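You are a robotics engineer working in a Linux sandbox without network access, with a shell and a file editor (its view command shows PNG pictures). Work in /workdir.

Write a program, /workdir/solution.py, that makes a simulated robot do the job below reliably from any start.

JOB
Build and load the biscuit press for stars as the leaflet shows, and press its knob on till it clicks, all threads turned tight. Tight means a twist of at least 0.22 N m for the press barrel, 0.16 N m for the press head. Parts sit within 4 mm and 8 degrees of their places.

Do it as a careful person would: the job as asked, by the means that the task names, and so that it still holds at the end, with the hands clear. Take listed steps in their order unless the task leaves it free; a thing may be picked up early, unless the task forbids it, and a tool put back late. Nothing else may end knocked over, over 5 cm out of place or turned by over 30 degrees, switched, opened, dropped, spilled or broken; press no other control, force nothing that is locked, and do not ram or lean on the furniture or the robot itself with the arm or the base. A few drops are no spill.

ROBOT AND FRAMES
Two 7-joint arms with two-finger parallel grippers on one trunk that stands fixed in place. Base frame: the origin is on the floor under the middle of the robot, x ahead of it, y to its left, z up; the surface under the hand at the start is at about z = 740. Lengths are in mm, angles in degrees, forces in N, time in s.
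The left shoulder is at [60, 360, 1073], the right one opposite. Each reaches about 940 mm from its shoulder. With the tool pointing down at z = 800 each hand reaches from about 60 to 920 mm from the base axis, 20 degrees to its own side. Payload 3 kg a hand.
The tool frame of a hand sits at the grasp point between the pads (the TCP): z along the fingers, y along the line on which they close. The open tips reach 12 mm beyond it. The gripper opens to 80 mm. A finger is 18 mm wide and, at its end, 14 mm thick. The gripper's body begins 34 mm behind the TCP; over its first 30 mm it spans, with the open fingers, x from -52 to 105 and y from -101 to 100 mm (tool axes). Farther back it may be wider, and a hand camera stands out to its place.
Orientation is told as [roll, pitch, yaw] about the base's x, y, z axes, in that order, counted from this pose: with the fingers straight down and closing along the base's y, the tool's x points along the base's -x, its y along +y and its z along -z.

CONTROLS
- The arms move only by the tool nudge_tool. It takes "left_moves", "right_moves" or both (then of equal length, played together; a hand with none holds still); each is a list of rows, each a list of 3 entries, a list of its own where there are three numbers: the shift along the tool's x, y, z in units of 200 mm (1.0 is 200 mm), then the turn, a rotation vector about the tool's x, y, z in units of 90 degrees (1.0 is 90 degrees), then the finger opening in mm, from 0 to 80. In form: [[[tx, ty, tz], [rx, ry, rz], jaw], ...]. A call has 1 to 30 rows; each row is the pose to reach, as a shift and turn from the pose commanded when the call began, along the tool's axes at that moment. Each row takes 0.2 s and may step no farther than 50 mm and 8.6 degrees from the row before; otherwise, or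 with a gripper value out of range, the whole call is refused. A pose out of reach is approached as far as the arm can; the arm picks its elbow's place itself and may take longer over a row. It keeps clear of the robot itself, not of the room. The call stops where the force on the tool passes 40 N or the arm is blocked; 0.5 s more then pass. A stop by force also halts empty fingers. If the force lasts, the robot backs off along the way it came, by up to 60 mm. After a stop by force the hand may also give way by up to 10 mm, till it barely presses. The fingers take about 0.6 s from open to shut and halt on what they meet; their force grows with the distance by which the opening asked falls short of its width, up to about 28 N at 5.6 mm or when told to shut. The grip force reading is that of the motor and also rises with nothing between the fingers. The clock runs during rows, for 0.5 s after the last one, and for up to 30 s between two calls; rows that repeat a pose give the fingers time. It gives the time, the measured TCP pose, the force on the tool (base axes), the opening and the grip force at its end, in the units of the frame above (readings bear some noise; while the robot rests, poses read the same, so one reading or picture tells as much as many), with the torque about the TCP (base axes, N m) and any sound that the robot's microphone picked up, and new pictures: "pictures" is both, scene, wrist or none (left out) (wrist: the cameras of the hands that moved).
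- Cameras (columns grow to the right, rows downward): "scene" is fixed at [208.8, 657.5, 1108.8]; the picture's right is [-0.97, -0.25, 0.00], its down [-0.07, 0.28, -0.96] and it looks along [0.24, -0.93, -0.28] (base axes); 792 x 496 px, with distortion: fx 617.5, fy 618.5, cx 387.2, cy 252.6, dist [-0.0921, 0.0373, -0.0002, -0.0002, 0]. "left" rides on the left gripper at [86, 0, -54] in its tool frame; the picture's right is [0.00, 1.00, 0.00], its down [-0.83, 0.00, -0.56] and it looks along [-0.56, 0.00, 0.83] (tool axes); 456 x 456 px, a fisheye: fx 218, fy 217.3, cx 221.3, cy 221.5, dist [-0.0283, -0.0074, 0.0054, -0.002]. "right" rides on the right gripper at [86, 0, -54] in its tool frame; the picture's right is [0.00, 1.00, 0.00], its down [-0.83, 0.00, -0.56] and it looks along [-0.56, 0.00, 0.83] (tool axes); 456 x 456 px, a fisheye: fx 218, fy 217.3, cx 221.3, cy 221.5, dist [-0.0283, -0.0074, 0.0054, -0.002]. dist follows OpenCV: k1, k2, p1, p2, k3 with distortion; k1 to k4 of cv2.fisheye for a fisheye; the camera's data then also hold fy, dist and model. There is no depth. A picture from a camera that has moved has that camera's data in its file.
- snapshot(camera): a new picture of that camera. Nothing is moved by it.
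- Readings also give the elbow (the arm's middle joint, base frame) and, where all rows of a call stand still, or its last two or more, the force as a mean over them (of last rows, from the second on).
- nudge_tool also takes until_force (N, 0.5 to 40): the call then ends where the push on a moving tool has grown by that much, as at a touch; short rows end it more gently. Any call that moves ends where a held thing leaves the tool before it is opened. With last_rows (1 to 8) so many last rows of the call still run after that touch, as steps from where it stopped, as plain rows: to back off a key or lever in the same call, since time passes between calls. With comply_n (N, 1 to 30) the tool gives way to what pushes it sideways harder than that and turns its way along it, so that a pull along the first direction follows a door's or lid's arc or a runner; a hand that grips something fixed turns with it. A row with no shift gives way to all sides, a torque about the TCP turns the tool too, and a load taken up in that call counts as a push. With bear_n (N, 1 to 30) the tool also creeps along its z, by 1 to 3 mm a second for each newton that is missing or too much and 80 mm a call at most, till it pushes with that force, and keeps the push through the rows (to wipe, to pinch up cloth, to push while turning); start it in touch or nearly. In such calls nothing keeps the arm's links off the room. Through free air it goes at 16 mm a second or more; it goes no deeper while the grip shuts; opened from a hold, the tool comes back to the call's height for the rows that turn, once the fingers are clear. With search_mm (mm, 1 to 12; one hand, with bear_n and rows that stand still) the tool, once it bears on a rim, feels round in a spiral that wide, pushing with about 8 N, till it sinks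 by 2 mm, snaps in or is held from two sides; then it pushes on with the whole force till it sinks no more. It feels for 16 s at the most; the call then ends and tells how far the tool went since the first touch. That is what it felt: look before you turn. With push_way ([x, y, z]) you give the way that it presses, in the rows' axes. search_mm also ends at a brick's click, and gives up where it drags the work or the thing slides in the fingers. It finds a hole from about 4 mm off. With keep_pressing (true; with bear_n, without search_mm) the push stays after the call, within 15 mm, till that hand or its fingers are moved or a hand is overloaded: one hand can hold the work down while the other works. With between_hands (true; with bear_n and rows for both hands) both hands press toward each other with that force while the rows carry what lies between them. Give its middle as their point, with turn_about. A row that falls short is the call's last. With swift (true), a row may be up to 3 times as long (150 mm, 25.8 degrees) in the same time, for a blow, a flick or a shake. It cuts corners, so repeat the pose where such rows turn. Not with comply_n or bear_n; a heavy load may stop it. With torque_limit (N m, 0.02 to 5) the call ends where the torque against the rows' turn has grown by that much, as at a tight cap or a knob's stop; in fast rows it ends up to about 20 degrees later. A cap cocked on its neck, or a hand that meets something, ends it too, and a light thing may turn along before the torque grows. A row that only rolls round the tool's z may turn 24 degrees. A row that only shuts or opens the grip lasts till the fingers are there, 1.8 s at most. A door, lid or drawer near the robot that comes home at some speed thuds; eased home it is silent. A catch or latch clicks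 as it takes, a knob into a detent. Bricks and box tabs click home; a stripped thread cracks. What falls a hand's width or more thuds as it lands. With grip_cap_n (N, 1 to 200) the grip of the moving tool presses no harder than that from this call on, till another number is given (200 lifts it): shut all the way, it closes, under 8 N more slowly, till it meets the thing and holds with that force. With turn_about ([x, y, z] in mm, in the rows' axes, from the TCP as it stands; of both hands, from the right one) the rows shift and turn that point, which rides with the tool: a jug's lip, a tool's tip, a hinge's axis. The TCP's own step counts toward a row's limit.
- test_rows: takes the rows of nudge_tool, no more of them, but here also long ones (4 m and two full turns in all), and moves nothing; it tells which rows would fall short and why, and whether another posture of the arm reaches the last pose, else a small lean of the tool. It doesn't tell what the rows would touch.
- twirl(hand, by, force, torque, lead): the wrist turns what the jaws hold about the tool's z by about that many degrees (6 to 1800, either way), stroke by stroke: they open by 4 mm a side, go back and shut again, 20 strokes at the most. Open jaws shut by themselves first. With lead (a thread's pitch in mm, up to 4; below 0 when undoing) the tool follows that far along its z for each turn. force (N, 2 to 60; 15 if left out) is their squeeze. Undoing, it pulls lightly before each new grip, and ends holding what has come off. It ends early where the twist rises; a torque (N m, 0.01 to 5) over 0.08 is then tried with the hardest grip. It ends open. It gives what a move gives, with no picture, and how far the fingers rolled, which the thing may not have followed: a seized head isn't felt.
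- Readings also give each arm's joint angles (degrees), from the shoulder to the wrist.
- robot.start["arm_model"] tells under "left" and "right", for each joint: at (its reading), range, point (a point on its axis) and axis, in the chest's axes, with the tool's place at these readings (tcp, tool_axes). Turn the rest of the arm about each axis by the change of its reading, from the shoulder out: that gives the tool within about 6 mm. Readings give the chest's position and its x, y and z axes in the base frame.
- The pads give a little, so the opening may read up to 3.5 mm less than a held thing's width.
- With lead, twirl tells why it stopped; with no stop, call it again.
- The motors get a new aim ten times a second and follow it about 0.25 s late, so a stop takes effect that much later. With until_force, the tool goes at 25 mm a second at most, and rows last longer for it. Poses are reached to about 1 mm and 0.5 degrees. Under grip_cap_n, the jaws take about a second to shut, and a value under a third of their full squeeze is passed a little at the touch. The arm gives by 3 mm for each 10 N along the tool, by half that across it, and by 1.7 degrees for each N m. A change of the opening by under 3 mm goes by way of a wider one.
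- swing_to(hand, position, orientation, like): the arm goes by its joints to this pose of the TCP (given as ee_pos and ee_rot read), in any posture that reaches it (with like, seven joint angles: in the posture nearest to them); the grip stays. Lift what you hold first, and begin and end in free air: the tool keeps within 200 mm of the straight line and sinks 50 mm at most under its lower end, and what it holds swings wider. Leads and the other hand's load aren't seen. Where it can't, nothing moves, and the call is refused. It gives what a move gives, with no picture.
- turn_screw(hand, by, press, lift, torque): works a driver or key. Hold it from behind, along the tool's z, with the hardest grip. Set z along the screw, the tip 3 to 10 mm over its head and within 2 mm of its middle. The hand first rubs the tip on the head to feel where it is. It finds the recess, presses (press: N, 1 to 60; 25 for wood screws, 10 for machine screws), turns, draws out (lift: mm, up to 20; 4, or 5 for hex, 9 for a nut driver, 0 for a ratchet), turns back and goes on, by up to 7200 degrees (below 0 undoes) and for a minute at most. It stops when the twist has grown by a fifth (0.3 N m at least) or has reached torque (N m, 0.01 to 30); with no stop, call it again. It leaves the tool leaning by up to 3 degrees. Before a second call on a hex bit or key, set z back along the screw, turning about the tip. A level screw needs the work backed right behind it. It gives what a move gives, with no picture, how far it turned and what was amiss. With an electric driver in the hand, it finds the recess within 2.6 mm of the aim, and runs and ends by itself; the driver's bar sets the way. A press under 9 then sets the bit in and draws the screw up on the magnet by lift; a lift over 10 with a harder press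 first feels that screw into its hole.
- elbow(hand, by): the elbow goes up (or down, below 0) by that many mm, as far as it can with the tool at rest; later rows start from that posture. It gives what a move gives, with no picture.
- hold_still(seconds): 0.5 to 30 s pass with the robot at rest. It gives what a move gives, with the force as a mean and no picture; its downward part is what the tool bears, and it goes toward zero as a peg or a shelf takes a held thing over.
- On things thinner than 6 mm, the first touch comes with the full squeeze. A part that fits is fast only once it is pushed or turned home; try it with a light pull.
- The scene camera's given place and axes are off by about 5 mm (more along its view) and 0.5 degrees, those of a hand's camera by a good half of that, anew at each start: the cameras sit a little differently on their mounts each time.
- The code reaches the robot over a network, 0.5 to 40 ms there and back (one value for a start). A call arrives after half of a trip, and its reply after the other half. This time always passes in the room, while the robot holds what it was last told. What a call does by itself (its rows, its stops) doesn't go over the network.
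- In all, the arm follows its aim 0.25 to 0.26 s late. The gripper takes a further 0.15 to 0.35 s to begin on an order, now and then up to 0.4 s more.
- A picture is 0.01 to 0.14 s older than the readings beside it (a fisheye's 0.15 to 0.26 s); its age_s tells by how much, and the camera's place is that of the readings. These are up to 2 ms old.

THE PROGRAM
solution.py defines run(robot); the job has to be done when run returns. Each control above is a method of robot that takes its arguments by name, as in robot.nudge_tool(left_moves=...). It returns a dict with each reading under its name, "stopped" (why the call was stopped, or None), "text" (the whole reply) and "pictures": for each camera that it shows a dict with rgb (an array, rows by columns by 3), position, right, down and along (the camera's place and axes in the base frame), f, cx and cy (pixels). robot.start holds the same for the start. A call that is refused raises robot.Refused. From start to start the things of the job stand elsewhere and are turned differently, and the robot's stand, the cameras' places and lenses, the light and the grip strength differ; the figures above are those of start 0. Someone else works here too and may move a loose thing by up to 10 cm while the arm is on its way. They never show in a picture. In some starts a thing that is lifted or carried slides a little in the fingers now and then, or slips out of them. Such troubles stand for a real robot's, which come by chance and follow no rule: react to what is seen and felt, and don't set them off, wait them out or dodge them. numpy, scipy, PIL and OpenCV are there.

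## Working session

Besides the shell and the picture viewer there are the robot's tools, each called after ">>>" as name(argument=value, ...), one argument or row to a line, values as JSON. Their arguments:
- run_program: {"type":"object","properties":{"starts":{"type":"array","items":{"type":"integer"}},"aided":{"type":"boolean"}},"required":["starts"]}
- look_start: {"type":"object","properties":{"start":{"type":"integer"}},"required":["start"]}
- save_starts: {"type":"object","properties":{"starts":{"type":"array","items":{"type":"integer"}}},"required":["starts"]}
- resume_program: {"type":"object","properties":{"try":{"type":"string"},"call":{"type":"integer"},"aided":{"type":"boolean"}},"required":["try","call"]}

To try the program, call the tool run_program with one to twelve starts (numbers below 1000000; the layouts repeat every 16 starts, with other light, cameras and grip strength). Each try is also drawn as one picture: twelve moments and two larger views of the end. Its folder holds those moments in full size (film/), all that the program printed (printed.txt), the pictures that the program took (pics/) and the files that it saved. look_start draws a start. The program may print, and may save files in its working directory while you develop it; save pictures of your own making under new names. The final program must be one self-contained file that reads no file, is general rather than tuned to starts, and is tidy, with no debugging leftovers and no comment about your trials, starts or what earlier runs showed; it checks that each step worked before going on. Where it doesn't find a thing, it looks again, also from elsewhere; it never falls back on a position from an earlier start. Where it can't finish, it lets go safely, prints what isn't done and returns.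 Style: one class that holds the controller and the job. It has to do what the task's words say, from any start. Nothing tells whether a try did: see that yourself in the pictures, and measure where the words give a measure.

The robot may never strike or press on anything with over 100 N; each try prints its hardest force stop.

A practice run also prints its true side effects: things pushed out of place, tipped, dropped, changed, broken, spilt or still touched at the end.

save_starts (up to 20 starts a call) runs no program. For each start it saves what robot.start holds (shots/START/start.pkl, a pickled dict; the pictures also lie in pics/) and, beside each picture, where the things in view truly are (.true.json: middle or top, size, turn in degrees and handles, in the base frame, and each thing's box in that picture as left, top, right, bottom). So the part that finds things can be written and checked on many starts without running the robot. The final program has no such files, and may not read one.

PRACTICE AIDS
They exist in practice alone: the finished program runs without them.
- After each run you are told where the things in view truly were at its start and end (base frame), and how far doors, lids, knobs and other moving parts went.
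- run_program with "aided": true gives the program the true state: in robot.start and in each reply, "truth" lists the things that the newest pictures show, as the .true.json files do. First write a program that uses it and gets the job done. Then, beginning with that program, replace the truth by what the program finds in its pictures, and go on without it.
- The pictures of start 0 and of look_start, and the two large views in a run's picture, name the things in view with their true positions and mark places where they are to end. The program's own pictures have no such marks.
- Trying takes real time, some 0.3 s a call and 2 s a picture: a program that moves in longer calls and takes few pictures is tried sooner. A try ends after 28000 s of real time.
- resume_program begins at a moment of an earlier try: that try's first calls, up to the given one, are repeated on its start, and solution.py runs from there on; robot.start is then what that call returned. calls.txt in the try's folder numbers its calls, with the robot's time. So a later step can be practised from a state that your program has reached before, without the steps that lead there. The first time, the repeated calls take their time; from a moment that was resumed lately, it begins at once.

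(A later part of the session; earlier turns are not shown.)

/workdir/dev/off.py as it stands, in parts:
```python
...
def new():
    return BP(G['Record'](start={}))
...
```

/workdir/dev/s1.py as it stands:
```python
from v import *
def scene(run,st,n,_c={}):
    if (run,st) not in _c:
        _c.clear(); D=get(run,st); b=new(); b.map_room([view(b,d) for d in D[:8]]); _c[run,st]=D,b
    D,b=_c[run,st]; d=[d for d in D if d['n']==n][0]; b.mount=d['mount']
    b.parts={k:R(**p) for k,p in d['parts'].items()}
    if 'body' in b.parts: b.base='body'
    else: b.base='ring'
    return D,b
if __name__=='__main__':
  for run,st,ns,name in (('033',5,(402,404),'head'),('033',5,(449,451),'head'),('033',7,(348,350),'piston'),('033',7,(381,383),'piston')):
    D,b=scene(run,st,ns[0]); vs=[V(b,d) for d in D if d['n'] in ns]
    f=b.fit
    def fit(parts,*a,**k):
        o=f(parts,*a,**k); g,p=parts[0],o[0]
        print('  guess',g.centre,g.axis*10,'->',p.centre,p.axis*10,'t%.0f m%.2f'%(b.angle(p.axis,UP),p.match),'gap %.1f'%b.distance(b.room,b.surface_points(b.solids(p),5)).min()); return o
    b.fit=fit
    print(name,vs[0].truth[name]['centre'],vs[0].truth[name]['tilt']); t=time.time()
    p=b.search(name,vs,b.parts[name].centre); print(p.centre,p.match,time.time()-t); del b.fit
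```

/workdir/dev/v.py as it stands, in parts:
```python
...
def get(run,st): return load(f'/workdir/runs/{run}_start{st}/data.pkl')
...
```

>>> run_program(
  starts=[160,161,162,163,164,165,166,167,168,169,171,174],
  aided=true,
)

```text
start 160: the program ran to its end; ended at 952 s after 474 calls; force stops 0; side effects: none; picture: runs/036_start160/film.png
truly, at the start (base frame, mm): nose ring middle [560.0, -15.0, 752.0], turned -135.0 degrees; star disc middle [389.0, 113.0, 761.0], turned 89.0 degrees; chilled green dough middle [353.0, -66.0, 760.0], turned -157.0 degrees; chilled pink dough middle [566.0, -98.0, 760.0], turned 84.0 degrees; press piston middle [427.0, -403.0, 798.0], turned -54.0 degrees; press barrel middle [628.0, -392.0, 795.0], turned -143.0 degrees; press head middle [441.0, -196.0, 753.0], turned -172.0 degrees; press knob middle [601.0, -174.0, 755.0], turned -96.0 degrees; bar disc middle [569.0, 111.0, 761.0], turned 89.0 degrees; cross disc middle [479.0, 112.0, 761.0], turned 89.0 degrees; press leaflet middle [775.0, -92.0, 873.0], turned -91.0 degrees; disc board middle [480.0, 154.0, 749.0], turned -91.0 degrees; parts board middle [480.0, -335.0, 745.0], turned -90.0 degrees
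truly, at the end (base frame, mm): nose ring middle [558.0, -15.0, 752.0], turned -66.0 degrees; chilled green dough middle [558.0, -16.0, 774.0], turned -167.0 degrees; chilled pink dough middle [559.0, -16.0, 814.0], turned -16.0 degrees; press piston middle [558.0, -15.0, 882.0], turned -13.0 degrees; press barrel middle [558.0, -15.0, 809.0], turned -48.0 degrees; press head middle [558.0, -15.0, 871.0], turned 121.0 degrees; press knob middle [601.0, -174.0, 755.0], turned -96.0 degrees; parts board middle [480.0, -335.0, 745.0], turned -90.0 degrees; folded blue t-shirt middle [642.0, 671.0, 771.0], turned -89.0 degrees; folded navy t-shirt middle [645.0, 675.0, 750.0], turned -91.0 degrees; press leaflet middle [775.0, -92.0, 873.0], turned -91.0 degrees
DONE
Trying again: the barrel was let fall
Trying again: the pink dough was let fall
Trying again: the piston was let fall
Trying again: the head was let fall
Trying again: min() iterable argument is empty
Trying again: min() iterable argument is empty
Trying again: min() iterable argument is empty
Trying again: min() iterable argument is empty
Trying again: min() iterable argument is empty
Trying agai

start 161: the program ran to its end; ended at 931 s after 482 calls; force stops 0; side effects: none; picture: runs/036_start161/film.png
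truly, at the start (base frame, mm): nose ring middle [551.0, 17.0, 752.0], turned 78.0 degrees; star disc middle [446.0, 246.0, 761.0], turned 103.0 degrees; chilled green dough middle [476.0, 133.0, 760.0], turned 160.0 degrees; chilled pink dough middle [430.0, 427.0, 760.0], turned 9.0 degrees; press piston middle [353.0, 19.0, 788.0], turned 32.0 degrees; press barrel middle [606.0, -142.0, 805.0], turned -17.0 degrees; press head middle [488.0, -317.0, 759.0], turned -143.0 degrees; press knob middle [657.0, -46.0, 755.0], turned 45.0 degrees; parts board middle [530.0, -185.0, 745.0], turned -90.0 degrees; press leaflet middle [829.0, 64.0, 873.0], turned -81.0 degrees; bar disc middle [622.0, 285.0, 761.0], turned 103.0 degrees; cross disc middle [534.0, 265.0, 761.0], turned 103.0 degrees; disc board middle [525.0, 306.0, 749.0], turned -77.0 degrees
truly, at the end (base frame, mm): nose ring middle [554.0, 20.0, 752.0], turned 109.0 degrees; chilled green dough middle [552.0, 19.0, 774.0], turned 119.0 degrees; chilled pink dough middle [555.0, 19.0, 814.0], turned 110.0 degrees; press piston middle [553.0, 19.0, 882.0], turned 23.0 degrees; press barrel middle [554.0, 20.0, 809.0], turned 28.0 degrees; press head middle [554.0, 20.0, 871.0], turned -142.0 degrees; press knob middle [657.0, -46.0, 755.0], turned 45.0 degrees; parts board middle [530.0, -185.0, 745.0], turned -90.0 degrees; disc board middle [525.0, 306.0, 749.0], turned -77.0 degrees; cross disc middle [534.0, 265.0, 761.0], turned 103.0 degrees; bar disc middle [622.0, 285.0, 761.0], turned 103.0 degrees
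DONE
Trying again: the star disc was let fall
Trying again: the barrel was let fall
Trying again: the body was let fall
Trying again: min() iterable argument is empty
Trying again: min() iterable argument is empty
Trying again: min() iterable argument is empty
Trying again: min() iterable argument is empty
Trying again: min() iterable argument is empty
Trying again: min() iterable argument is empty
Try

start 162: the program ran to its end; ended at 1003 s after 524 calls; force stops 0; side effects: none; picture: runs/036_start162/film.png
truly, at the start (base frame, mm): nose ring middle [717.0, -196.0, 752.0], turned -93.0 degrees; star disc middle [584.0, 57.0, 761.0], turned 90.0 degrees; chilled green dough middle [623.0, 240.0, 760.0], turned -178.0 degrees; chilled pink dough middle [792.0, -84.0, 760.0], turned 124.0 degrees; press piston middle [625.0, -272.0, 798.0], turned 116.0 degrees; press barrel middle [884.0, -426.0, 765.0], turned 84.0 degrees; press head middle [537.0, -143.0, 753.0], turned -41.0 degrees; press knob middle [633.0, -146.0, 755.0], turned 15.0 degrees; cross disc middle [674.0, 56.0, 761.0], turned 90.0 degrees; disc board middle [675.0, 98.0, 749.0], turned -90.0 degrees; parts board middle [688.0, -363.0, 745.0], turned -94.0 degrees; bar disc middle [764.0, 55.0, 761.0], turned 90.0 degrees
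truly, at the end (base frame, mm): nose ring middle [715.0, -194.0, 752.0], turned 12.0 degrees; chilled green dough middle [714.0, -194.0, 774.0], turned 139.0 degrees; chilled pink dough middle [716.0, -193.0, 814.0], turned 105.0 degrees; press piston middle [715.0, -193.0, 882.0], turned 115.0 degrees; press barrel middle [715.0, -194.0, 809.0], turned 107.0 degrees; press head middle [630.0, -140.0, 753.0], turned 51.0 degrees; press knob middle [681.0, -117.0, 755.0], turned 24.0 degrees; parts board middle [688.0, -363.0, 745.0], turned -94.0 degrees
DONE
Trying again: the star disc slipped out of the fingers
Trying again: the barrel was let fall
Trying again: the piston was let fall
Trying again: the head was let fall
Giving up: the head is nowhere to be seen
Not done: put the head on, screw the head tight, put the knob on

start 163: the program ran to its end; ended at 751 s after 392 calls; force stops 0; side effects: none; picture: runs/036_start163/film.png
truly, at the start (base frame, mm): nose ring middle [578.0, -29.0, 752.0], turned -163.0 degrees; star disc middle [390.0, 208.0, 761.0], turned 89.0 degrees; chilled green dough middle [536.0, 94.0, 760.0], turned 37.0 degrees; chilled pink dough middle [564.0, 390.0, 760.0], turned 99.0 degrees; press piston middle [417.0, -108.0, 788.0], turned 29.0 degrees; press barrel middle [598.0, -275.0, 805.0], turned 11.0 degrees; press head middle [449.0, -222.0, 763.0], turned 142.0 degrees; press knob middle [587.0, -76.0, 761.0], turned -166.0 degrees; press leaflet middle [767.0, 113.0, 873.0], turned -83.0 degrees; parts board middle [488.0, -237.0, 745.0], turned -87.0 degrees; bar disc middle [570.0, 204.0, 761.0], turned 89.0 degrees; cross disc middle [480.0, 206.0, 761.0], turned 89.0 degrees; disc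 board middle [481.0, 248.0, 749.0], turned -91.0 degrees
truly, at the end (base frame, mm): nose ring middle [598.0, 22.0, 752.0], turned -93.0 degrees; chilled green dough middle [598.0, 21.0, 774.0], turned -15.0 degrees; chilled pink dough middle [598.0, 21.0, 814.0], turned 7.0 degrees; press piston middle [624.0, 27.0, 883.0], turned -5.0 degrees; press barrel middle [598.0, 22.0, 809.0], turned 95.0 degrees; press head middle [449.0, -222.0, 763.0], turned 142.0 degrees; press knob middle [590.0, -100.0, 757.0], turned -177.0 degrees; parts board middle [488.0, -237.0, 745.0], turned -87.0 degrees; disc board middle [481.0, 248.0, 749.0], turned -91.0 degrees; cross disc middle [480.0, 206.0, 761.0], turned 89.0 degrees; folded blue t-shirt middle [642.0, 771.0, 771.0], turned -89.0 degrees
DONE
Trying again: the piston was let fall
Giving up: the piston is nowhere to be seen
Not done: put the piston on, put the head on, screw the head tight, put the knob on

start 164: the program ran to its end; ended at 918 s after 464 calls; force stops 0; side effects: press head is still touched; picture: runs/036_start164/film.png
truly, at the start (base frame, mm): nose ring middle [700.0, 30.0, 752.0], turned -46.0 degrees; star disc middle [490.0, 163.0, 761.0], turned 90.0 degrees; chilled green dough middle [466.0, 72.0, 760.0], turned 13.0 degrees; chilled pink dough middle [499.0, 284.0, 770.0], turned -116.0 degrees; press piston middle [572.0, -113.0, 788.0], turned 48.0 degrees; press barrel middle [436.0, -87.0, 765.0], turned 12.0 degrees; press head middle [542.0, -386.0, 763.0], turned 55.0 degrees; press knob middle [678.0, -129.0, 755.0], turned 37.0 degrees; cross disc middle [580.0, 163.0, 761.0], turned 90.0 degrees; parts board middle [564.0, -280.0,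 745.0], turned -90.0 degrees; disc board middle [580.0, 205.0, 749.0], turned -90.0 degrees; bar disc middle [670.0, 163.0, 761.0], turned 90.0 degrees; press leaflet middle [860.0, -43.0, 873.0], turned -90.0 degrees
truly, at the end (base frame, mm): nose ring middle [699.0, 28.0, 752.0], turned -40.0 degrees; star disc middle [699.0, 29.0, 751.0], turned 25.0 degrees; chilled pink dough middle [698.0, 29.0, 814.0], turned 173.0 degrees; press piston middle [699.0, 28.0, 882.0], turned 48.0 degrees; press barrel middle [699.0, 28.0, 809.0], turned 14.0 degrees; press head middle [500.0, 0.0, 962.0], turned -180.0 degrees; press knob middle [678.0, -129.0, 755.0], turned 37.0 degrees; cross disc middle [580.0, 163.0, 761.0], turned 90.0 degrees; disc board middle [580.0, 205.0, 749.0], turned -90.0 degrees; bar disc middle [670.0, 163.0, 761.0], turned 90.0 degrees; parts board middle [564.0, -280.0, 745.0], turned -90.0 degrees; press leaflet middle [860.0, -43.0, 873.0], turned -90.0 degrees
line 1489, in work | line 1473, in attempt | line 1384, in add | line 1357, in fetch | line 1373, in rearrange | line 1076, in hand_over | TypeError: instrument.<locals>.<lambda>() got an unexpected keyword argument 'look'
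Trying again: the body was let fall
Trying again: the green dough was let fall
Trying again: the head was let fall

start 165: the program ran to its end; ended at 779 s after 414 calls; force stops 0; side effects: none; picture: runs/036_start165/film.png
truly, at the start (base frame, mm): nose ring middle [628.0, 6.0, 752.0], turned 22.0 degrees; star disc middle [490.0, 263.0, 761.0], turned 90.0 degrees; chilled green dough middle [697.0, 127.0, 760.0], turned -55.0 degrees; chilled pink dough middle [493.0, 423.0, 760.0], turned -14.0 degrees; press piston middle [720.0, -63.0, 788.0], turned -122.0 degrees; press barrel middle [581.0, -123.0, 805.0], turned -85.0 degrees; press head middle [625.0, -304.0, 761.0], turned 173.0 degrees; press knob middle [515.0, 31.0, 755.0], turned -174.0 degrees; parts board middle [580.0, -185.0, 745.0], turned -90.0 degrees; cross disc middle [580.0, 263.0, 761.0], turned 90.0 degrees; disc board middle [580.0, 305.0, 749.0], turned -90.0 degrees; bar disc middle [670.0, 263.0, 761.0], turned 90.0 degrees; press leaflet middle [871.0, 82.0, 873.0], turned -91.0 degrees
truly, at the end (base frame, mm): nose ring middle [623.0, 6.0, 752.0], turned 94.0 degrees; chilled green dough middle [623.0, 6.0, 774.0], turned -95.0 degrees; chilled pink dough middle [623.0, 4.0, 814.0], turned -125.0 degrees; press piston middle [622.0, 5.0, 882.0], turned -101.0 degrees; press barrel middle [623.0, 6.0, 809.0], turned -9.0 degrees; press head middle [623.0, 6.0, 871.0], turned 32.0 degrees; press knob middle [515.0, 31.0, 755.0], turned -174.0 degrees; parts board middle [580.0, -185.0, 745.0], turned -90.0 degrees; disc board middle [580.0, 305.0, 749.0], turned -90.0 degrees; cross disc middle [580.0, 263.0, 761.0], turned 90.0 degrees
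DONE
Trying again: the piston was let fall
Trying again: min() iterable argument is empty
Trying again: min() iterable argument is empty
Trying again: min() iterable argument is empty
Trying again: min() iterable argument is empty
Trying again: min() iterable argument is empty
Trying again: min() iterable argument is empty
Trying again: min() iterable argument is empty
Trying again: min() iterable argu

start 166: the program ran to its end; ended at 1047 s after 570 calls; force stops 0; side effects: none; picture: runs/036_start166/film.png
truly, at the start (base frame, mm): nose ring middle [465.0, 79.0, 752.0], turned -71.0 degrees; star disc middle [445.0, 256.0, 761.0], turned 93.0 degrees; chilled green dough middle [397.0, 329.0, 770.0], turned -16.0 degrees; chilled pink dough middle [642.0, 110.0, 760.0], turned -53.0 degrees; press piston middle [627.0, -285.0, 798.0], turned 3.0 degrees; press barrel middle [459.0, -9.0, 795.0], turned 99.0 degrees; press head middle [585.0, -157.0, 763.0], turned -42.0 degrees; press knob middle [666.0, -220.0, 755.0], turned 159.0 degrees; cross disc middle [535.0, 261.0, 761.0], turned 93.0 degrees; parts board middle [530.0, -185.0, 745.0], turned -90.0 degrees; disc board middle [533.0, 303.0, 749.0], turned -87.0 degrees; bar disc middle [625.0, 266.0, 761.0], turned 93.0 degrees; press leaflet middle [825.0, 122.0, 873.0], turned -94.0 degrees
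truly, at the end (base frame, mm): nose ring middle [466.0, 81.0, 752.0], turned -11.0 degrees; chilled green dough middle [465.0, 81.0, 774.0], turned -36.0 degrees; chilled pink dough middle [465.0, 81.0, 814.0], turned -64.0 degrees; press piston middle [466.0, 80.0, 882.0], turned 42.0 degrees; press barrel middle [466.0, 81.0, 809.0], turned 53.0 degrees; press head middle [466.0, 81.0, 871.0], turned -102.0 degrees; press knob middle [666.0, -220.0, 755.0], turned 159.0 degrees; parts board middle [530.0, -185.0, 745.0], turned -90.0 degrees; disc board middle [533.0, 303.0, 749.0], turned -87.0 degrees; cross disc middle [535.0, 261.0, 761.0], turned 93.0 degrees
DONE
Trying again: the star disc slipped out of the fingers
Trying again: the barrel was let fall
Trying again: the barrel slipped out of the fingers
Trying again: the piston was let fall
Trying again: min() iterable argument is empty
Trying again: min() iterable argument is empty
Trying again: min() iterable argument is empty
Trying again: min() iterable argument is empty
Trying again: min() iterable

start 167: the program ran to its end; ended at 917 s after 463 calls; force stops 0; side effects: none; picture: runs/036_start167/film.png
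truly, at the start (base frame, mm): nose ring middle [590.0, -121.0, 752.0], turned -134.0 degrees; star disc middle [453.0, 60.0, 761.0], turned 90.0 degrees; chilled green dough middle [588.0, -15.0, 760.0], turned -137.0 degrees; chilled pink dough middle [396.0, -89.0, 760.0], turned 141.0 degrees; press piston middle [467.0, -479.0, 798.0], turned -116.0 degrees; press barrel middle [415.0, -230.0, 795.0], turned 51.0 degrees; press head middle [523.0, -316.0, 763.0], turned -65.0 degrees; press knob middle [615.0, -516.0, 756.0], turned -21.0 degrees; bar disc middle [633.0, 60.0, 761.0], turned 90.0 degrees; cross disc middle [543.0, 60.0, 761.0], turned 90.0 degrees; disc board middle [543.0, 102.0, 749.0], turned -90.0 degrees; parts board middle [526.0, -378.0, 745.0], turned -96.0 degrees; press leaflet middle [830.0, -183.0, 873.0], turned -99.0 degrees
truly, at the end (base frame, mm): nose ring middle [501.0, -58.0, 752.0], turned -166.0 degrees; chilled green dough middle [501.0, -57.0, 774.0], turned -177.0 degrees; chilled pink dough middle [500.0, -58.0, 814.0], turned -141.0 degrees; press piston middle [502.0, -58.0, 882.0], turned -67.0 degrees; press barrel middle [501.0, -58.0, 809.0], turned 14.0 degrees; press head middle [501.0, -58.0, 871.0], turned -29.0 degrees; press knob middle [615.0, -516.0, 756.0], turned -21.0 degrees; parts board middle [526.0, -378.0, 745.0], turned -96.0 degrees; press leaflet middle [830.0, -183.0, 873.0], turned -99.0 degrees; folded blue t-shirt middle [692.0, 621.0, 771.0], turned -89.0 degrees; folded navy t-shirt middle [695.0, 625.0, 750.0], turned -91.0 degrees
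DONE
Trying again: the fingers met something on the way to the body
Trying again: the pink dough slipped out of the fingers
Trying again: the head was let fall
Trying again: min() iterable argument is empty
Trying again: min() iterable argument is empty
Trying again: min() iterable argument is empty
Trying again: min() iterable argument is empty
Trying again: min() iterable argument is empty
Trying aga

start 168: the program ran to its end; ended at 1000 s after 538 calls; force stops 0; side effects: press head is still touched; picture: runs/036_start168/film.png
truly, at the start (base frame, mm): nose ring middle [623.0, 4.0, 752.0], turned -109.0 degrees; star disc middle [540.0, 113.0, 761.0], turned 90.0 degrees; chilled green dough middle [717.0, 12.0, 760.0], turned -4.0 degrees; chilled pink dough middle [604.0, 208.0, 770.0], turned 131.0 degrees; press piston middle [483.0, -35.0, 788.0], turned 127.0 degrees; press barrel middle [674.0, -121.0, 795.0], turned 166.0 degrees; press head middle [529.0, -466.0, 759.0], turned 144.0 degrees; press knob middle [748.0, -190.0, 755.0], turned -48.0 degrees; cross disc middle [630.0, 113.0, 761.0], turned 90.0 degrees; disc board middle [630.0, 155.0, 749.0], turned -90.0 degrees; bar disc middle [720.0, 113.0, 761.0], turned 90.0 degrees; parts board middle [625.0, -339.0, 745.0], turned -91.0 degrees; press leaflet middle [928.0, -74.0, 873.0], turned -98.0 degrees
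truly, at the end (base frame, mm): nose ring middle [628.0, 3.0, 752.0], turned -154.0 degrees; chilled green dough middle [627.0, 4.0, 774.0], turned -76.0 degrees; chilled pink dough middle [630.0, 3.0, 814.0], turned 125.0 degrees; press piston middle [629.0, 3.0, 882.0], turned 117.0 degrees; press barrel middle [628.0, 3.0, 809.0], turned 125.0 degrees; press head middle [501.0, -2.0, 959.0], turned 1.0 degrees; press knob middle [748.0, -190.0, 755.0], turned -48.0 degrees; cross disc middle [630.0, 113.0, 761.0], turned 90.0 degrees; disc board middle [630.0, 155.0, 749.0], turned -90.0 degrees; bar disc middle [720.0, 113.0, 761.0], turned 90.0 degrees; parts board middle [625.0, -339.0, 745.0], turned -91.0 degrees; press leaflet middle [928.0, -74.0, 873.0], turned -98.0 degrees
line 1489, in work | line 1473, in attempt | line 1384, in add | line 1357, in fetch | line 1373, in rearrange | line 1076, in hand_over | TypeError: instrument.<locals>.<lambda>() got an unexpected keyword argument 'look'
Trying again: the star disc was let fall
Trying again: the body was let fall
Trying again: the green dough was let fall
Trying again: the head was let fall
Trying again: the head slipped out of the fingers

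start 169: the program ran to its end; ended at 916 s after 441 calls; force stops 0; side effects: none; picture: runs/036_start169/film.png
truly, at the start (base frame, mm): nose ring middle [416.0, 9.0, 752.0], turned -3.0 degrees; star disc middle [440.0, 213.0, 761.0], turned 90.0 degrees; chilled green dough middle [355.0, 239.0, 760.0], turned 174.0 degrees; chilled pink dough middle [670.0, 94.0, 760.0], turned 7.0 degrees; press piston middle [578.0, 110.0, 788.0], turned -70.0 degrees; press barrel middle [544.0, -55.0, 765.0], turned 180.0 degrees; press head middle [597.0, -48.0, 753.0], turned 170.0 degrees; press knob middle [459.0, 113.0, 755.0], turned -1.0 degrees; parts board middle [524.0, -236.0, 745.0], turned -88.0 degrees; press leaflet middle [830.0, -44.0, 873.0], turned -91.0 degrees; cross disc middle [530.0, 213.0, 761.0], turned 90.0 degrees; disc board middle [530.0, 255.0, 749.0], turned -90.0 degrees; bar disc middle [620.0, 213.0, 761.0], turned 90.0 degrees
truly, at the end (base frame, mm): nose ring middle [413.0, 8.0, 752.0], turned 56.0 degrees; chilled green dough middle [412.0, 9.0, 774.0], turned 143.0 degrees; chilled pink dough middle [412.0, 9.0, 814.0], turned 6.0 degrees; press piston middle [413.0, 9.0, 882.0], turned -85.0 degrees; press barrel middle [413.0, 8.0, 809.0], turned 33.0 degrees; press head middle [413.0, 8.0, 871.0], turned 107.0 degrees; press knob middle [459.0, 113.0, 755.0], turned -1.0 degrees; parts board middle [524.0, -236.0, 745.0], turned -88.0 degrees; disc board middle [530.0, 255.0, 749.0], turned -90.0 degrees; cross disc middle [530.0, 213.0, 761.0], turned 90.0 degrees
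DONE
Trying again: the barrel was let fall
Trying again: the head was let fall
Trying again: min() iterable argument is empty
Trying again: min() iterable argument is empty
Trying again: min() iterable argument is empty
Trying again: min() iterable argument is empty
Trying again: min() iterable argument is empty
Trying again: min() iterable argument is empty
Trying again: min() iterable argument is emp

start 171: the program ran to its end; ended at 819 s after 418 calls; force stops 0; side effects: none; picture: runs/036_start171/film.png
truly, at the start (base frame, mm): nose ring middle [625.0, 45.0, 752.0], turned 113.0 degrees; star disc middle [540.0, 163.0, 761.0], turned 90.0 degrees; chilled green dough middle [768.0, 69.0, 760.0], turned -109.0 degrees; chilled pink dough middle [470.0, 178.0, 765.0], turned 64.0 degrees; press piston middle [510.0, -152.0, 788.0], turned 174.0 degrees; press barrel middle [779.0, -353.0, 795.0], turned -135.0 degrees; press head middle [697.0, -226.0, 763.0], turned -166.0 degrees; press knob middle [476.0, -363.0, 755.0], turned -24.0 degrees; cross disc middle [630.0, 163.0, 761.0], turned 90.0 degrees; disc board middle [630.0, 205.0, 749.0], turned -90.0 degrees; parts board middle [630.0, -285.0, 745.0], turned -90.0 degrees; bar disc middle [720.0, 163.0, 761.0], turned 90.0 degrees
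truly, at the end (base frame, mm): nose ring middle [624.0, 47.0, 752.0], turned -175.0 degrees; chilled green dough middle [625.0, 49.0, 774.0], turned -108.0 degrees; chilled pink dough middle [624.0, 46.0, 814.0], turned 6.0 degrees; press piston middle [624.0, 47.0, 882.0], turned 153.0 degrees; press barrel middle [624.0, 47.0, 809.0], turned -29.0 degrees; press head middle [624.0, 47.0, 871.0], turned 15.0 degrees; press knob middle [476.0, -363.0, 755.0], turned -24.0 degrees; parts board middle [630.0, -285.0, 745.0], turned -90.0 degrees
DONE
Trying again: the pink dough was let fall
Trying again: min() iterable argument is empty
Trying again: min() iterable argument is empty
Trying again: min() iterable argument is empty
Trying again: min() iterable argument is empty
Trying again: min() iterable argument is empty
Trying again: min() iterable argument is empty
Trying again: min() iterable argument is empty
Trying again: min() iterable

start 174: the program ran to its end; ended at 1183 s after 591 calls; force stops 0; side effects: none; picture: runs/036_start174/film.png
truly, at the start (base frame, mm): nose ring middle [349.0, -73.0, 752.0], turned 111.0 degrees; star disc middle [440.0, 163.0, 761.0], turned 90.0 degrees; chilled green dough middle [485.0, 55.0, 760.0], turned -115.0 degrees; chilled pink dough middle [406.0, 71.0, 760.0], turned -77.0 degrees; press piston middle [485.0, -58.0, 788.0], turned -66.0 degrees; press barrel middle [641.0, -49.0, 795.0], turned 32.0 degrees; press head middle [332.0, -293.0, 753.0], turned -70.0 degrees; press knob middle [698.0, -291.0, 755.0], turned -127.0 degrees; bar disc middle [620.0, 163.0, 761.0], turned 90.0 degrees; cross disc middle [530.0, 163.0, 761.0], turned 90.0 degrees; press leaflet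 middle [817.0, -6.0, 873.0], turned -91.0 degrees; disc board middle [530.0, 205.0, 749.0], turned -90.0 degrees; parts board middle [492.0, -275.0, 745.0], turned -97.0 degrees
truly, at the end (base frame, mm): nose ring middle [581.0, -1.0, 752.0], turned 33.0 degrees; chilled green dough middle [582.0, -2.0, 774.0], turned 176.0 degrees; chilled pink dough middle [582.0, -2.0, 814.0], turned -17.0 degrees; press piston middle [556.0, -21.0, 878.0], turned -73.0 degrees; press barrel middle [581.0, -1.0, 809.0], turned -52.0 degrees; press head middle [332.0, -293.0, 753.0], turned -70.0 degrees; press knob middle [698.0, -291.0, 755.0], turned -127.0 degrees; parts board middle [492.0, -275.0, 745.0], turned -97.0 degrees
DONE
Trying again: the star disc slipped out of the fingers
Trying again: the barrel was let fall
Trying again: the barrel slipped out of the fingers
Trying again: the left arm has no clear way
Trying again: the green dough was let fall
Trying again: the piston was let fall
Giving up: the piston is nowhere to be seen
Not done: put the piston on, put the head on, screw the head tight, put the knob on
```

```bash
cd /workdir; grep -m1 -B22 'min() iter' runs/036_start171/log.txt | cut -c1-170; grep -h -E 'gauge|met ' runs/036*/log.txt | grep -v Trying| paste - - | cut -c1-150 | head -40
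```

```text
  File "solution.py", line 1538, in g
    try: out=f(*a,**k)
             ~^^^^^^^^
  File "solution.py", line 1308, in inspect
    views = self.find_press(self.nearest_hand(self.parts[name].centre, hand))
  File "solution.py", line 1296, in find_press
    views = self.close_views(hand, top)
  File "solution.py", line 771, in close_views
    return [self.look_at(hand, top, (25, side, height), part=part) for side in (-45, 45)]
            ~~~~~~~~~~~~^^^^^^^^^^^^^^^^^^^^^^^^^^^^^^^^^^^^^^^^^^
  File "solution.py", line 760, in look_at
    self.travel(hand, *pose)
    ~~~~~~~~~~~^^^^^^^^^^^^^
  File "solution.py", line 1597, in dropping
    travel(hand,position,axes)
    ~~~~~~^^^^^^^^^^^^^^^^^^^^
  File "solution.py", line 696, in travel
    poses, blocked = self.route(hand, goal), False
                     ~~~~~~~~~~^^^^^^^^^^^^
  File "solution.py", line 685, in route
    poses = min(ways, key=lambda way: way[0])[1]
            ~~~^^^^^^^^^^^^^^^^^^^^^^^^^^^^^^
ValueError: min() iterable argument is empty
       gauge -2.8	  79   170   gauge load err in tool [-0.6 -1.3 -0.1]
       gauge -0.9	 137   274   gauge load err in tool [-1.7 -0.1 -0.2]
       gauge -0.2	 109   230   gauge load err in tool [-0.1  1.1 -0. ]
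       gauge -0.3	 166   331   gauge load err in tool [-2.   1.   0.1]
       gauge 0.4	 104   224   gauge load err in tool [-0.7  1.7 -0.6]
       gauge -0.2	 192   402   gauge load err in tool [-0.8 -0.4 -0.2]
       gauge -0.1	  75   165   gauge load err in tool [1.  1.3 0.4]
       gauge -0.3	 111   222   gauge load err in tool [ 1.1 -0.9  0.9]
       gauge -0.5	  81   180   gauge load err in tool [-0.2 -0.5  0.1]
       gauge 0.2	 120   250   gauge load err in tool [0.1 0.4 0.8]
       gauge -0.2	  81   176   gauge load err in tool [ 1.8 -0.2  0.1]
       gauge -0.6	 118   238   gauge load err in tool [ 0.5 -1.2  0.5]
       gauge -1.0	 108   229   gauge load err in tool [ 0.9  0.3 -0.2]
       gauge 0.6	 184   373   gauge load err in tool [-0.6 -0.3 -3.1]
       gauge -0.0	 199   393   gauge load err in tool [ 0.1  0.5 -2.9]
       gauge -1.2	 272   491   gauge load err in tool [-0.6  0.7  0.8]
       gauge -2.0	  83   179   gauge load err in tool [ 1.9  0.5 -0.4]
       gauge 0.0	 120   246   gauge load err in tool [ 1.1 -0.9 -0. ]
   !! 213 met left 6 before [ 590.8 -110.1  826.2] [-0.2, 1.7, 0.6] [-0.11, -0.08, 0.01] stopped in row 10 (left hand): the force on the tool changed 
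 112   242   gauge load err in tool [ 1.4 -0.7  0.1]	       gauge 0.3
 149   301   gauge load err in tool [-0.   0.8  0.1]	       gauge -0.7
  75   168   gauge load err in tool [ 0.5 -0.5 -0.1]	       gauge 1.2
 147   333   gauge load err in tool [-0.4  0.5 -0.9]	       gauge -0.9
  79   177   gauge load err in tool [ 0.2  1.5 -0.4]	       gauge -0.1
 117   237   gauge load err in tool [ 0.3  0.1 -0.2]	       gauge -0.9
 137   294   gauge load err in tool [-0.9 -0.1 -0.3]	       gauge -0.6
 231   503   gauge load err in tool [-0.3 -0.1 -1.7]	
```

```bash
cd /workdir; for s in 162 163 174; do tail -14 runs/036_start$s/log.txt | cut -c1-150; (cd dev; python3 v.py 036 $s | tr ' ' '\n' | tail -38 | head -16| tr '\n' ' '); echo; done
```

```text
 446   844   inspect piston True press [0.2 1.4 0. ] t0/0 truth ([715.0, -193.0, 882.0], 0)
 446   844 add HEAD
 451   852   locate head [ 537.8 -140.9  752. ] m0.72 [ 0.8  2.1 -1. ] t1/0
 451   852   plan_pick right c67 az310 slant45 w80
 458   895   grasp right c67 az310 slant45 w80 w56.6
   !! 460 heard: thud
   DROP head [ 598.5 -192.1  896.7]
Trying again: the head was let fall
 464   907 add HEAD
 468   914 survey 
 495   957 survey 
Giving up: the head is nowhere to be seen
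Not done: put the head on, screw the head tight, put the knob on
DONE
409:locateR 411:locateR 413:locateR 415:locateR 417:graspR 428:check_loadR 442:inspectR 444:inspectR 446:inspectR 449:locateR 451:locateR 454:graspR 466:locateR 468:locateR 471:surveyL 473:surveyL 
       inside 0.98 2
 308   558   inspect pink dough True press [0.8 0.2 0. ] t0/0 truth ([600.0, 22.0, 814.0], 0)
 308   558 add PISTON
 314   570   locate piston [ 415.3 -109.3  788.3] m0.61 [-1.7 -1.3  0.3] t1/0
 314   570   plan_pick right c14 az220 slant15 w34
 323   610   grasp right c14 az220 slant15 w34 w10.7
   DROP piston [635.   42.2 938.3]
Trying again: the piston was let fall
 329   620 add PISTON
 333   628 survey 
 361   685 survey 
Giving up: the piston is nowhere to be seen
Not done: put the piston on, put the head on, screw the head tight, put the knob on
DONE
271:inspectR 273:inspectR 277:locateL 279:locateL 281:graspL 290:check_loadL 303:inspectL 306:inspectL 308:inspectL 312:locateR 314:locateR 316:graspR 331:locateR 333:locateR 337:surveyL 339:surveyL 
       inside 0.98 2
 506  1004   inspect pink dough True press [-0.2 -0.   0. ] t0/0 truth ([582.0, -1.0, 814.0], 0)
 506  1004 add PISTON
 513  1017   locate piston [476.7 -60.3 788.5] m0.59 [-0.3  0.7  0.5] t1/0
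 513  1017   plan_pick right c13 az220 slant0 w34
 522  1048   grasp right c13 az220 slant0 w34 w10.8
   DROP piston [615.6  19.5 939.3]
Trying again: the piston was let fall
 528  1057 add PISTON
 532  1064 survey 
 560  1118 survey 
Giving up: the piston is nowhere to be seen
Not done: put the piston on, put the head on, screw the head tight, put the knob on
DONE
465:inspectR 467:inspectR 472:locateL 474:locateL 476:graspL 488:check_loadL 501:inspectL 504:inspectL 506:inspectL 511:locateR 513:locateR 515:graspR 530:locateR 532:locateR 536:surveyL 538:surveyL 
```

```bash
cd /workdir/dev; python3 v.py 036 162 466 468 471; cp /tmp/o.png /tmp/o1.png; python3 v.py 036 163 331 333 333:piston:200; cp /tmp/o.png /tmp/o2.png;  python3 v.py 036 174 530 532 532:piston:200; cat > cat.py <<'E'
import sys
from PIL import Image
L=[Image.open(f) for f in sys.argv[1:]]; c=Image.new('RGB',(max(i.width for i in L),sum(i.height for i in L))); y=0
for i in L: c.paste(i,(0,y)); y+=i.height
c.save('/tmp/o.png')
E
python3 cat.py /tmp/o1.png /tmp/o2.png /tmp/o.png; python3 - <<'E'
from s1 import *
for st,n,name in ((162,468,'head'),(163,333,'piston'),(174,532,'piston')):
    D=get('036',st); d=[d for d in D if d['n']==n][0]; print([t for t in d['truth'] if name in t['name']], d['pos'])
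E
```

```text
[{'name': 'press head', 'centre': [630.0, -140.0, 753.0], 'size': [58.0, 58.0, 26.0], 'yaw': 51.0, 'tilt': 180, 'foot_top_z': [740.0, 766.0]}] [636.4, -226.7, 913.3]
[{'name': 'press piston', 'centre': [619.0, 48.0, 879.0], 'size': [42.0, 42.0, 97.0], 'yaw': 5.0, 'tilt': 52, 'foot_top_z': [826.0, 932.0]}] [685.6, 47.1, 986.9]
[{'name': 'press piston', 'centre': [556.0, -21.0, 878.0], 'size': [42.0, 42.0, 97.0], 'yaw': -73.0, 'tilt': 54, 'foot_top_z': [826.0, 931.0]}] [665.9, 21.2, 987.2]
```

View /tmp/o.png

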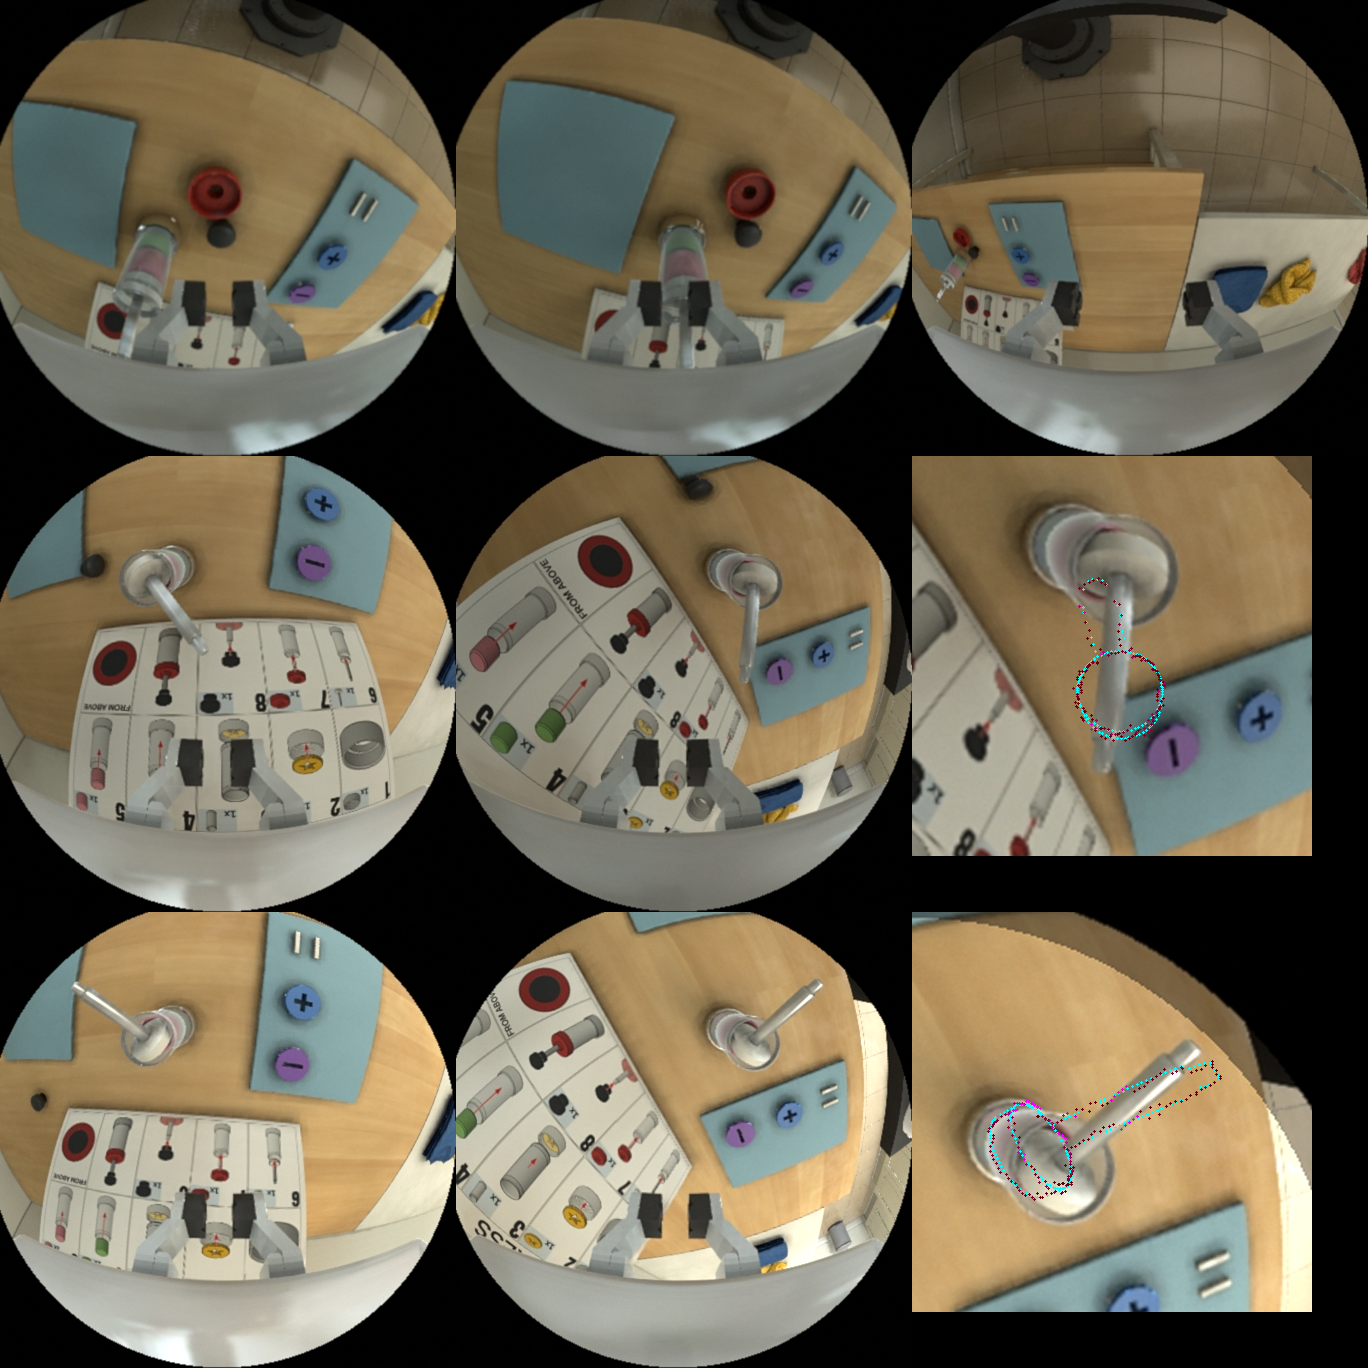

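```bash
cd /workdir; grep -n -A48 'add BARREL' runs/036_start166/log.txt | sed -n 1,75p | cut -c1-140; grep -B8 -A12 'met something' runs/036_start167/log.txt | cut -c1-200; grep -B12 -A8 'no clear way' runs/036_start174/log.txt | cut -c1-200
```

```text
27: 127   256 add BARREL
28- 134   269   locate barrel [457.7  -9.  794.4] m0.60 [-1.3 -0.  -0.6] t0/0
29- 134   269   plan_pick right c6 az220 slant0 w72
30- 143   288   grasp right c6 az220 slant0 w72 w49.3
31-   DROP barrel [478.7  44.6 869.1]
32-Trying again: the barrel was let fall
33: 149   296 add BARREL
34-       sight ring [-0.1 -0.7  0. ] 0.45
35-       on top [-0.9  0.8] 0.4 3 0.14
36- 156   310   inspect barrel False press [ 0.2 -0.9  0. ] t0/0 truth ([613.0, 41.0, 765.0], 90)
37- 167   331   locate barrel [611.9  40.7 765.5] m0.61 [-1.1 -0.3  0.5] t90/90
38- 167   331   plan_pick right c34 az320 slant90 w72
39- 174   352   grasp right c34 az320 slant90 w72 w49.0
40-       slid [0.1 0.  0. ] 0.09
41- 179   364   check_load load [ 2.1 -2.  -1.2] t0/3
42-       sight ring [-1.3  1.8  0. ] 0.74
43- 179   364   hover right c3 az140 slant90 w62 press [-1.2  0.9  0. ] t0/0
44- 181   370   lower foot 28.3 aim err [-0.   0.1] F[-0.4  0.2 -0.2] M[2. 2. 0.]
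45- 183   372   lower foot 23.4 aim err [ 0.  -0.5] F[ 0.6  0.5 -0.8] M[-1. -1.  2.]
46-       gauge 0.6
47- 184   373   gauge load err in tool [-0.6 -0.3 -3.1]
48- 190   378   lower foot 23.1 aim err [-0.5 -0.5] F[ 0.7 -0.3  0.9] M[0. 1. 1.]
49-       slid [ 0.  -0.4  2.4] 0.16
50- 194   383   check_load load [ 2.6 -1.6  0.1] t0/3
51-       sight ring [-0.1 -0.1  0. ] 0.74
52- 194   383   hover right c3 az140 slant90 w62 press [-1.3  0.9  0. ] t0/0
53- 196   389   lower foot 28.4 aim err [ 0.6 -0.7] F[-0.5  1.  -0.9] M[ 1. -1. -3.]
54- 198   392   lower foot 24.0 aim err [ 0.3 -0.5] F[-0.8  0.7  0.6] M[ 3. -1. -1.]
55-       gauge -0.0
56- 199   393   gauge load err in tool [ 0.1  0.5 -2.9]
57- 205   398   lower foot 22.9 aim err [ 0.1 -0. ] F[ 0.1 -0.1  0.3] M[-3.  2. -4.]
58- 209   401   lower foot 22.9 aim err [-0.2  0.2] F[ 0.3 -0.1  0.7] M[ 0. -1.  3.]
59- 216   407   lower foot 23.0 aim err [ 0.1 -0.1] F[0.1 0.4 0.1] M[2. 0. 1.]
60- 223   413   lower foot 23.1 aim err [-0.6  0.6] F[ 0.4  0.1 -0.3] M[ 3.  1. -1.]
61- 227   416   lower foot 23.1 aim err [0.8 0.4] F[-0.3 -0.8  1.2] M[-3. -1.  1.]
62- 234   422   lower foot 23.1 aim err [0.1 0.4] F[-0.4  0.   0.5] M[-5.  4. -2.]
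63- 241   428   lower foot 23.1 aim err [0.2 0.1] F[-0.9 -0.5  0.3] M[0. 2. 1.]
64-   !! 244 stopped in row 6 (right hand): the held thing left the tool; the commanded pose is now the measured one
65-   !! 244 short right 2 0 [465.5 -62.6 886.1] [117.5, 89.8, 77.5] [-1.7, 45.4, 17.7, 104.7, 50.5, 100.7, 31.8] stopped in row 6 (right ha
66-Trying again: the barrel slipped out of the fingers
67: 246   435 add BARREL
68- 256   454   locate barrel [461.6   8.4 777.6] m0.56 [-1.4  0.4  0.6] t75/75
69- 256   454   plan_pick right c18 az270 slant-30 w72
70- 262   474   grasp right c18 az270 slant-30 w72 w48.7
71-       slid [-0.3  0.5 -0.2] 0.44
72- 266   481   check_load load [-0.7 -0.2  0.8] t0/1
73-       sight ring [0.3 2.5 0. ] 0.54
74- 266   481   hover right c2 az280 slant-30 w62 press [-2.1  0.4  0. ] t0/0
75- 269   488   lower foot 28.8 aim err [ 0.3 -0.1] F[ 0.3  0.3 -0.7] M[-2.  3. -2.]
76- 271   491   lower foot 25.2 aim err [0.9 0.1] F[-1.   0.4  1. ] M[ 1. -2.  1.]
77-       gauge -1.2
78- 272   491   gauge load err in tool [-0.6  0.7  0.8]
79- 278   497   lower foot 20.1 aim err [ 0.1 -0.2] F[ 0.8 -0.6  0.1] M[-1.  2.  1.]
80-       sight ring [ 1.7 -1.7  0. ] 0.37
81-       on top [-1.2  0.7] 4.9 2 0.51
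82- 289   514   inspect barrel True press [-0.4 -0.4  0. ] t0/0 truth ([466.0, 81.0, 815.0], 0)
83- 289   514 screw_barrel 
84- 301   534   grasp  w49.5
85- 304   539   stroke 337->207 went 130 z857.8 F[ 1.8 -0.2  7.8] Mz 0.02 0.00
86- 316   557   stroke 337->207 went 130 z857.0 F[ 3.2 -0.7  7.8] Mz 0.01 -0.02
87- 326   574   stroke 337->207 went 130 z856.0 F[-1.2 -0.1  9. ] Mz 0.05 -0.01
88- 338   591   stroke 337->207 went 130 z855.1 F[ 1.  -0.1  8.6] Mz -0.02 0.05
89- 350   609   stroke 337->207 went 130 z853.3 F[ 1.4 -0.7  6.3] Mz 0.02 -0.05
90- 359   624   stroke 337->207 went 130 z852.6 F[ 1.3 -0.3 10. ] Mz 0.03 0.02
91- 360   625   workplace [465.6  80.6 802. ]
92-       slid [ 2.2  0.3 -1. ] 0.37
93- 364   634   check_load load [-1.2  0.4  0.4] t0/1
94- 380   654   grasp left c4 az-85 slant75 w80 w56.7
95- 381   656   stroke 326->325 went 1 z921.4 F[ 5.4 -5.3 -3.1] Mz 0.04 -0.13
96- 382   656   stroke 326->324 went 1 z921.0 F[ 4.6 -4.9 -2.8] Mz 0.19 -0.24
97- 383   657   stroke 324->323 went 1 z921.3 F[ 4.1 -5.7 -2.1] Mz 0.26 -0.26
98- 384   658   stroke 323->322 went 2 z921.1 F[ 3.3 -5.9 -2.2] Mz 0.38 -0.41
99- 384   658   tighten turned 5
100- 388   668 set_down 
101-       slid [-0.2  0.4 -0.6] 0.5
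 166   314   stroke 314->184 went 130 z855.3 F[-0.4 -0.8  6.9] Mz 0.00 0.06
 176   330   stroke 314->184 went 130 z853.9 F[ 0.  -1.6 11.3] Mz 0.00 0.01
 188   348   stroke 314->184 went 130 z853.6 F[1.1 0.  9. ] Mz 0.03 0.04
 198   364   stroke 314->184 went 130 z852.5 F[ 1.5 -0.9  8.1] Mz 0.04 0.00
 199   365   workplace [ 588.5 -121.9  802. ]
       slid [ 1.5  0.4 -1.4] 0.54
 203   374   check_load load [-1.2 -1.3  1.3] t0/1
   !! 213 met left 6 before [ 590.8 -110.1  826.2] [-0.2, 1.7, 0.6] [-0.11, -0.08, 0.01] stopped in row 10 (left hand): the force on the tool changed by as much as was asked (hand
Trying again: the fingers met something on the way to the body
 216   397 set_down 
       slid [ 1.3 -1.   2. ] 0.39
 219   403   check_load load [-0.6 -0.9 -0.6] t0/1
 224   412 screw_barrel 
       sight body [-0.9 -1.  -0. ] 0.53
       on top [-0.6 -0.5] -0.2 1 0.53
 236   432   grasp  w49.0
 236   432   workplace [499.7 -58.9 802. ]
       slid [ 0.1  0.8 -0.9] 0.52
 239   436   check_load load [-0.4 -0.7  0.7] t0/0
 255   457   grasp left c5 az-85 slant75 w80 w56.6
 256   458   stroke 324->323 went 1 z921.8 F[ 1.7 -1.  -1.8] Mz 0.26 -0.21
 259   546   inspect barrel True press [0.2 0.2 0. ] t0/0 truth ([343.0, -64.0, 815.0], 0)
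 259   546 screw_barrel 
 269   561   grasp  w48.8
 272   566   stroke 336->206 went 130 z857.7 F[2.5 0.5 9.3] Mz 0.02 -0.04
 284   584   stroke 336->206 went 130 z856.6 F[0.6 1.1 8.5] Mz -0.02 -0.02
 296   602   stroke 336->206 went 130 z856.0 F[1.9 0.1 8.6] Mz 0.02 0.01
 306   619   stroke 336->206 went 130 z854.1 F[ 1.2 -1.7  6.9] Mz -0.07 -0.05
 314   634   stroke 336->206 went 130 z853.6 F[1.7 1.9 8.5] Mz 0.01 -0.01
 326   652   stroke 336->206 went 130 z851.9 F[0.8 0.5 7.8] Mz 0.06 -0.01
 327   653   workplace [343.2 -63.8 802. ]
       slid [ 0.  -1.1 -1.5] 0.4
 331   662   check_load load [-1.2  0.7  0.2] t0/1
Trying again: the left arm has no clear way
 336   667 set_down 
       slid [0.4 1.  0.1] 0.35
 339   676   check_load load [-0.4  0.8  0.2] t0/1
 345   687 screw_barrel 
       sight body [-0.9 -1.5 -0. ] 0.48
       on top [-0.9 -0.3] -0.9 2 0.5
 359   708   grasp  w48.9
 359   708   workplace [580.6  -0.3 802. ]
```

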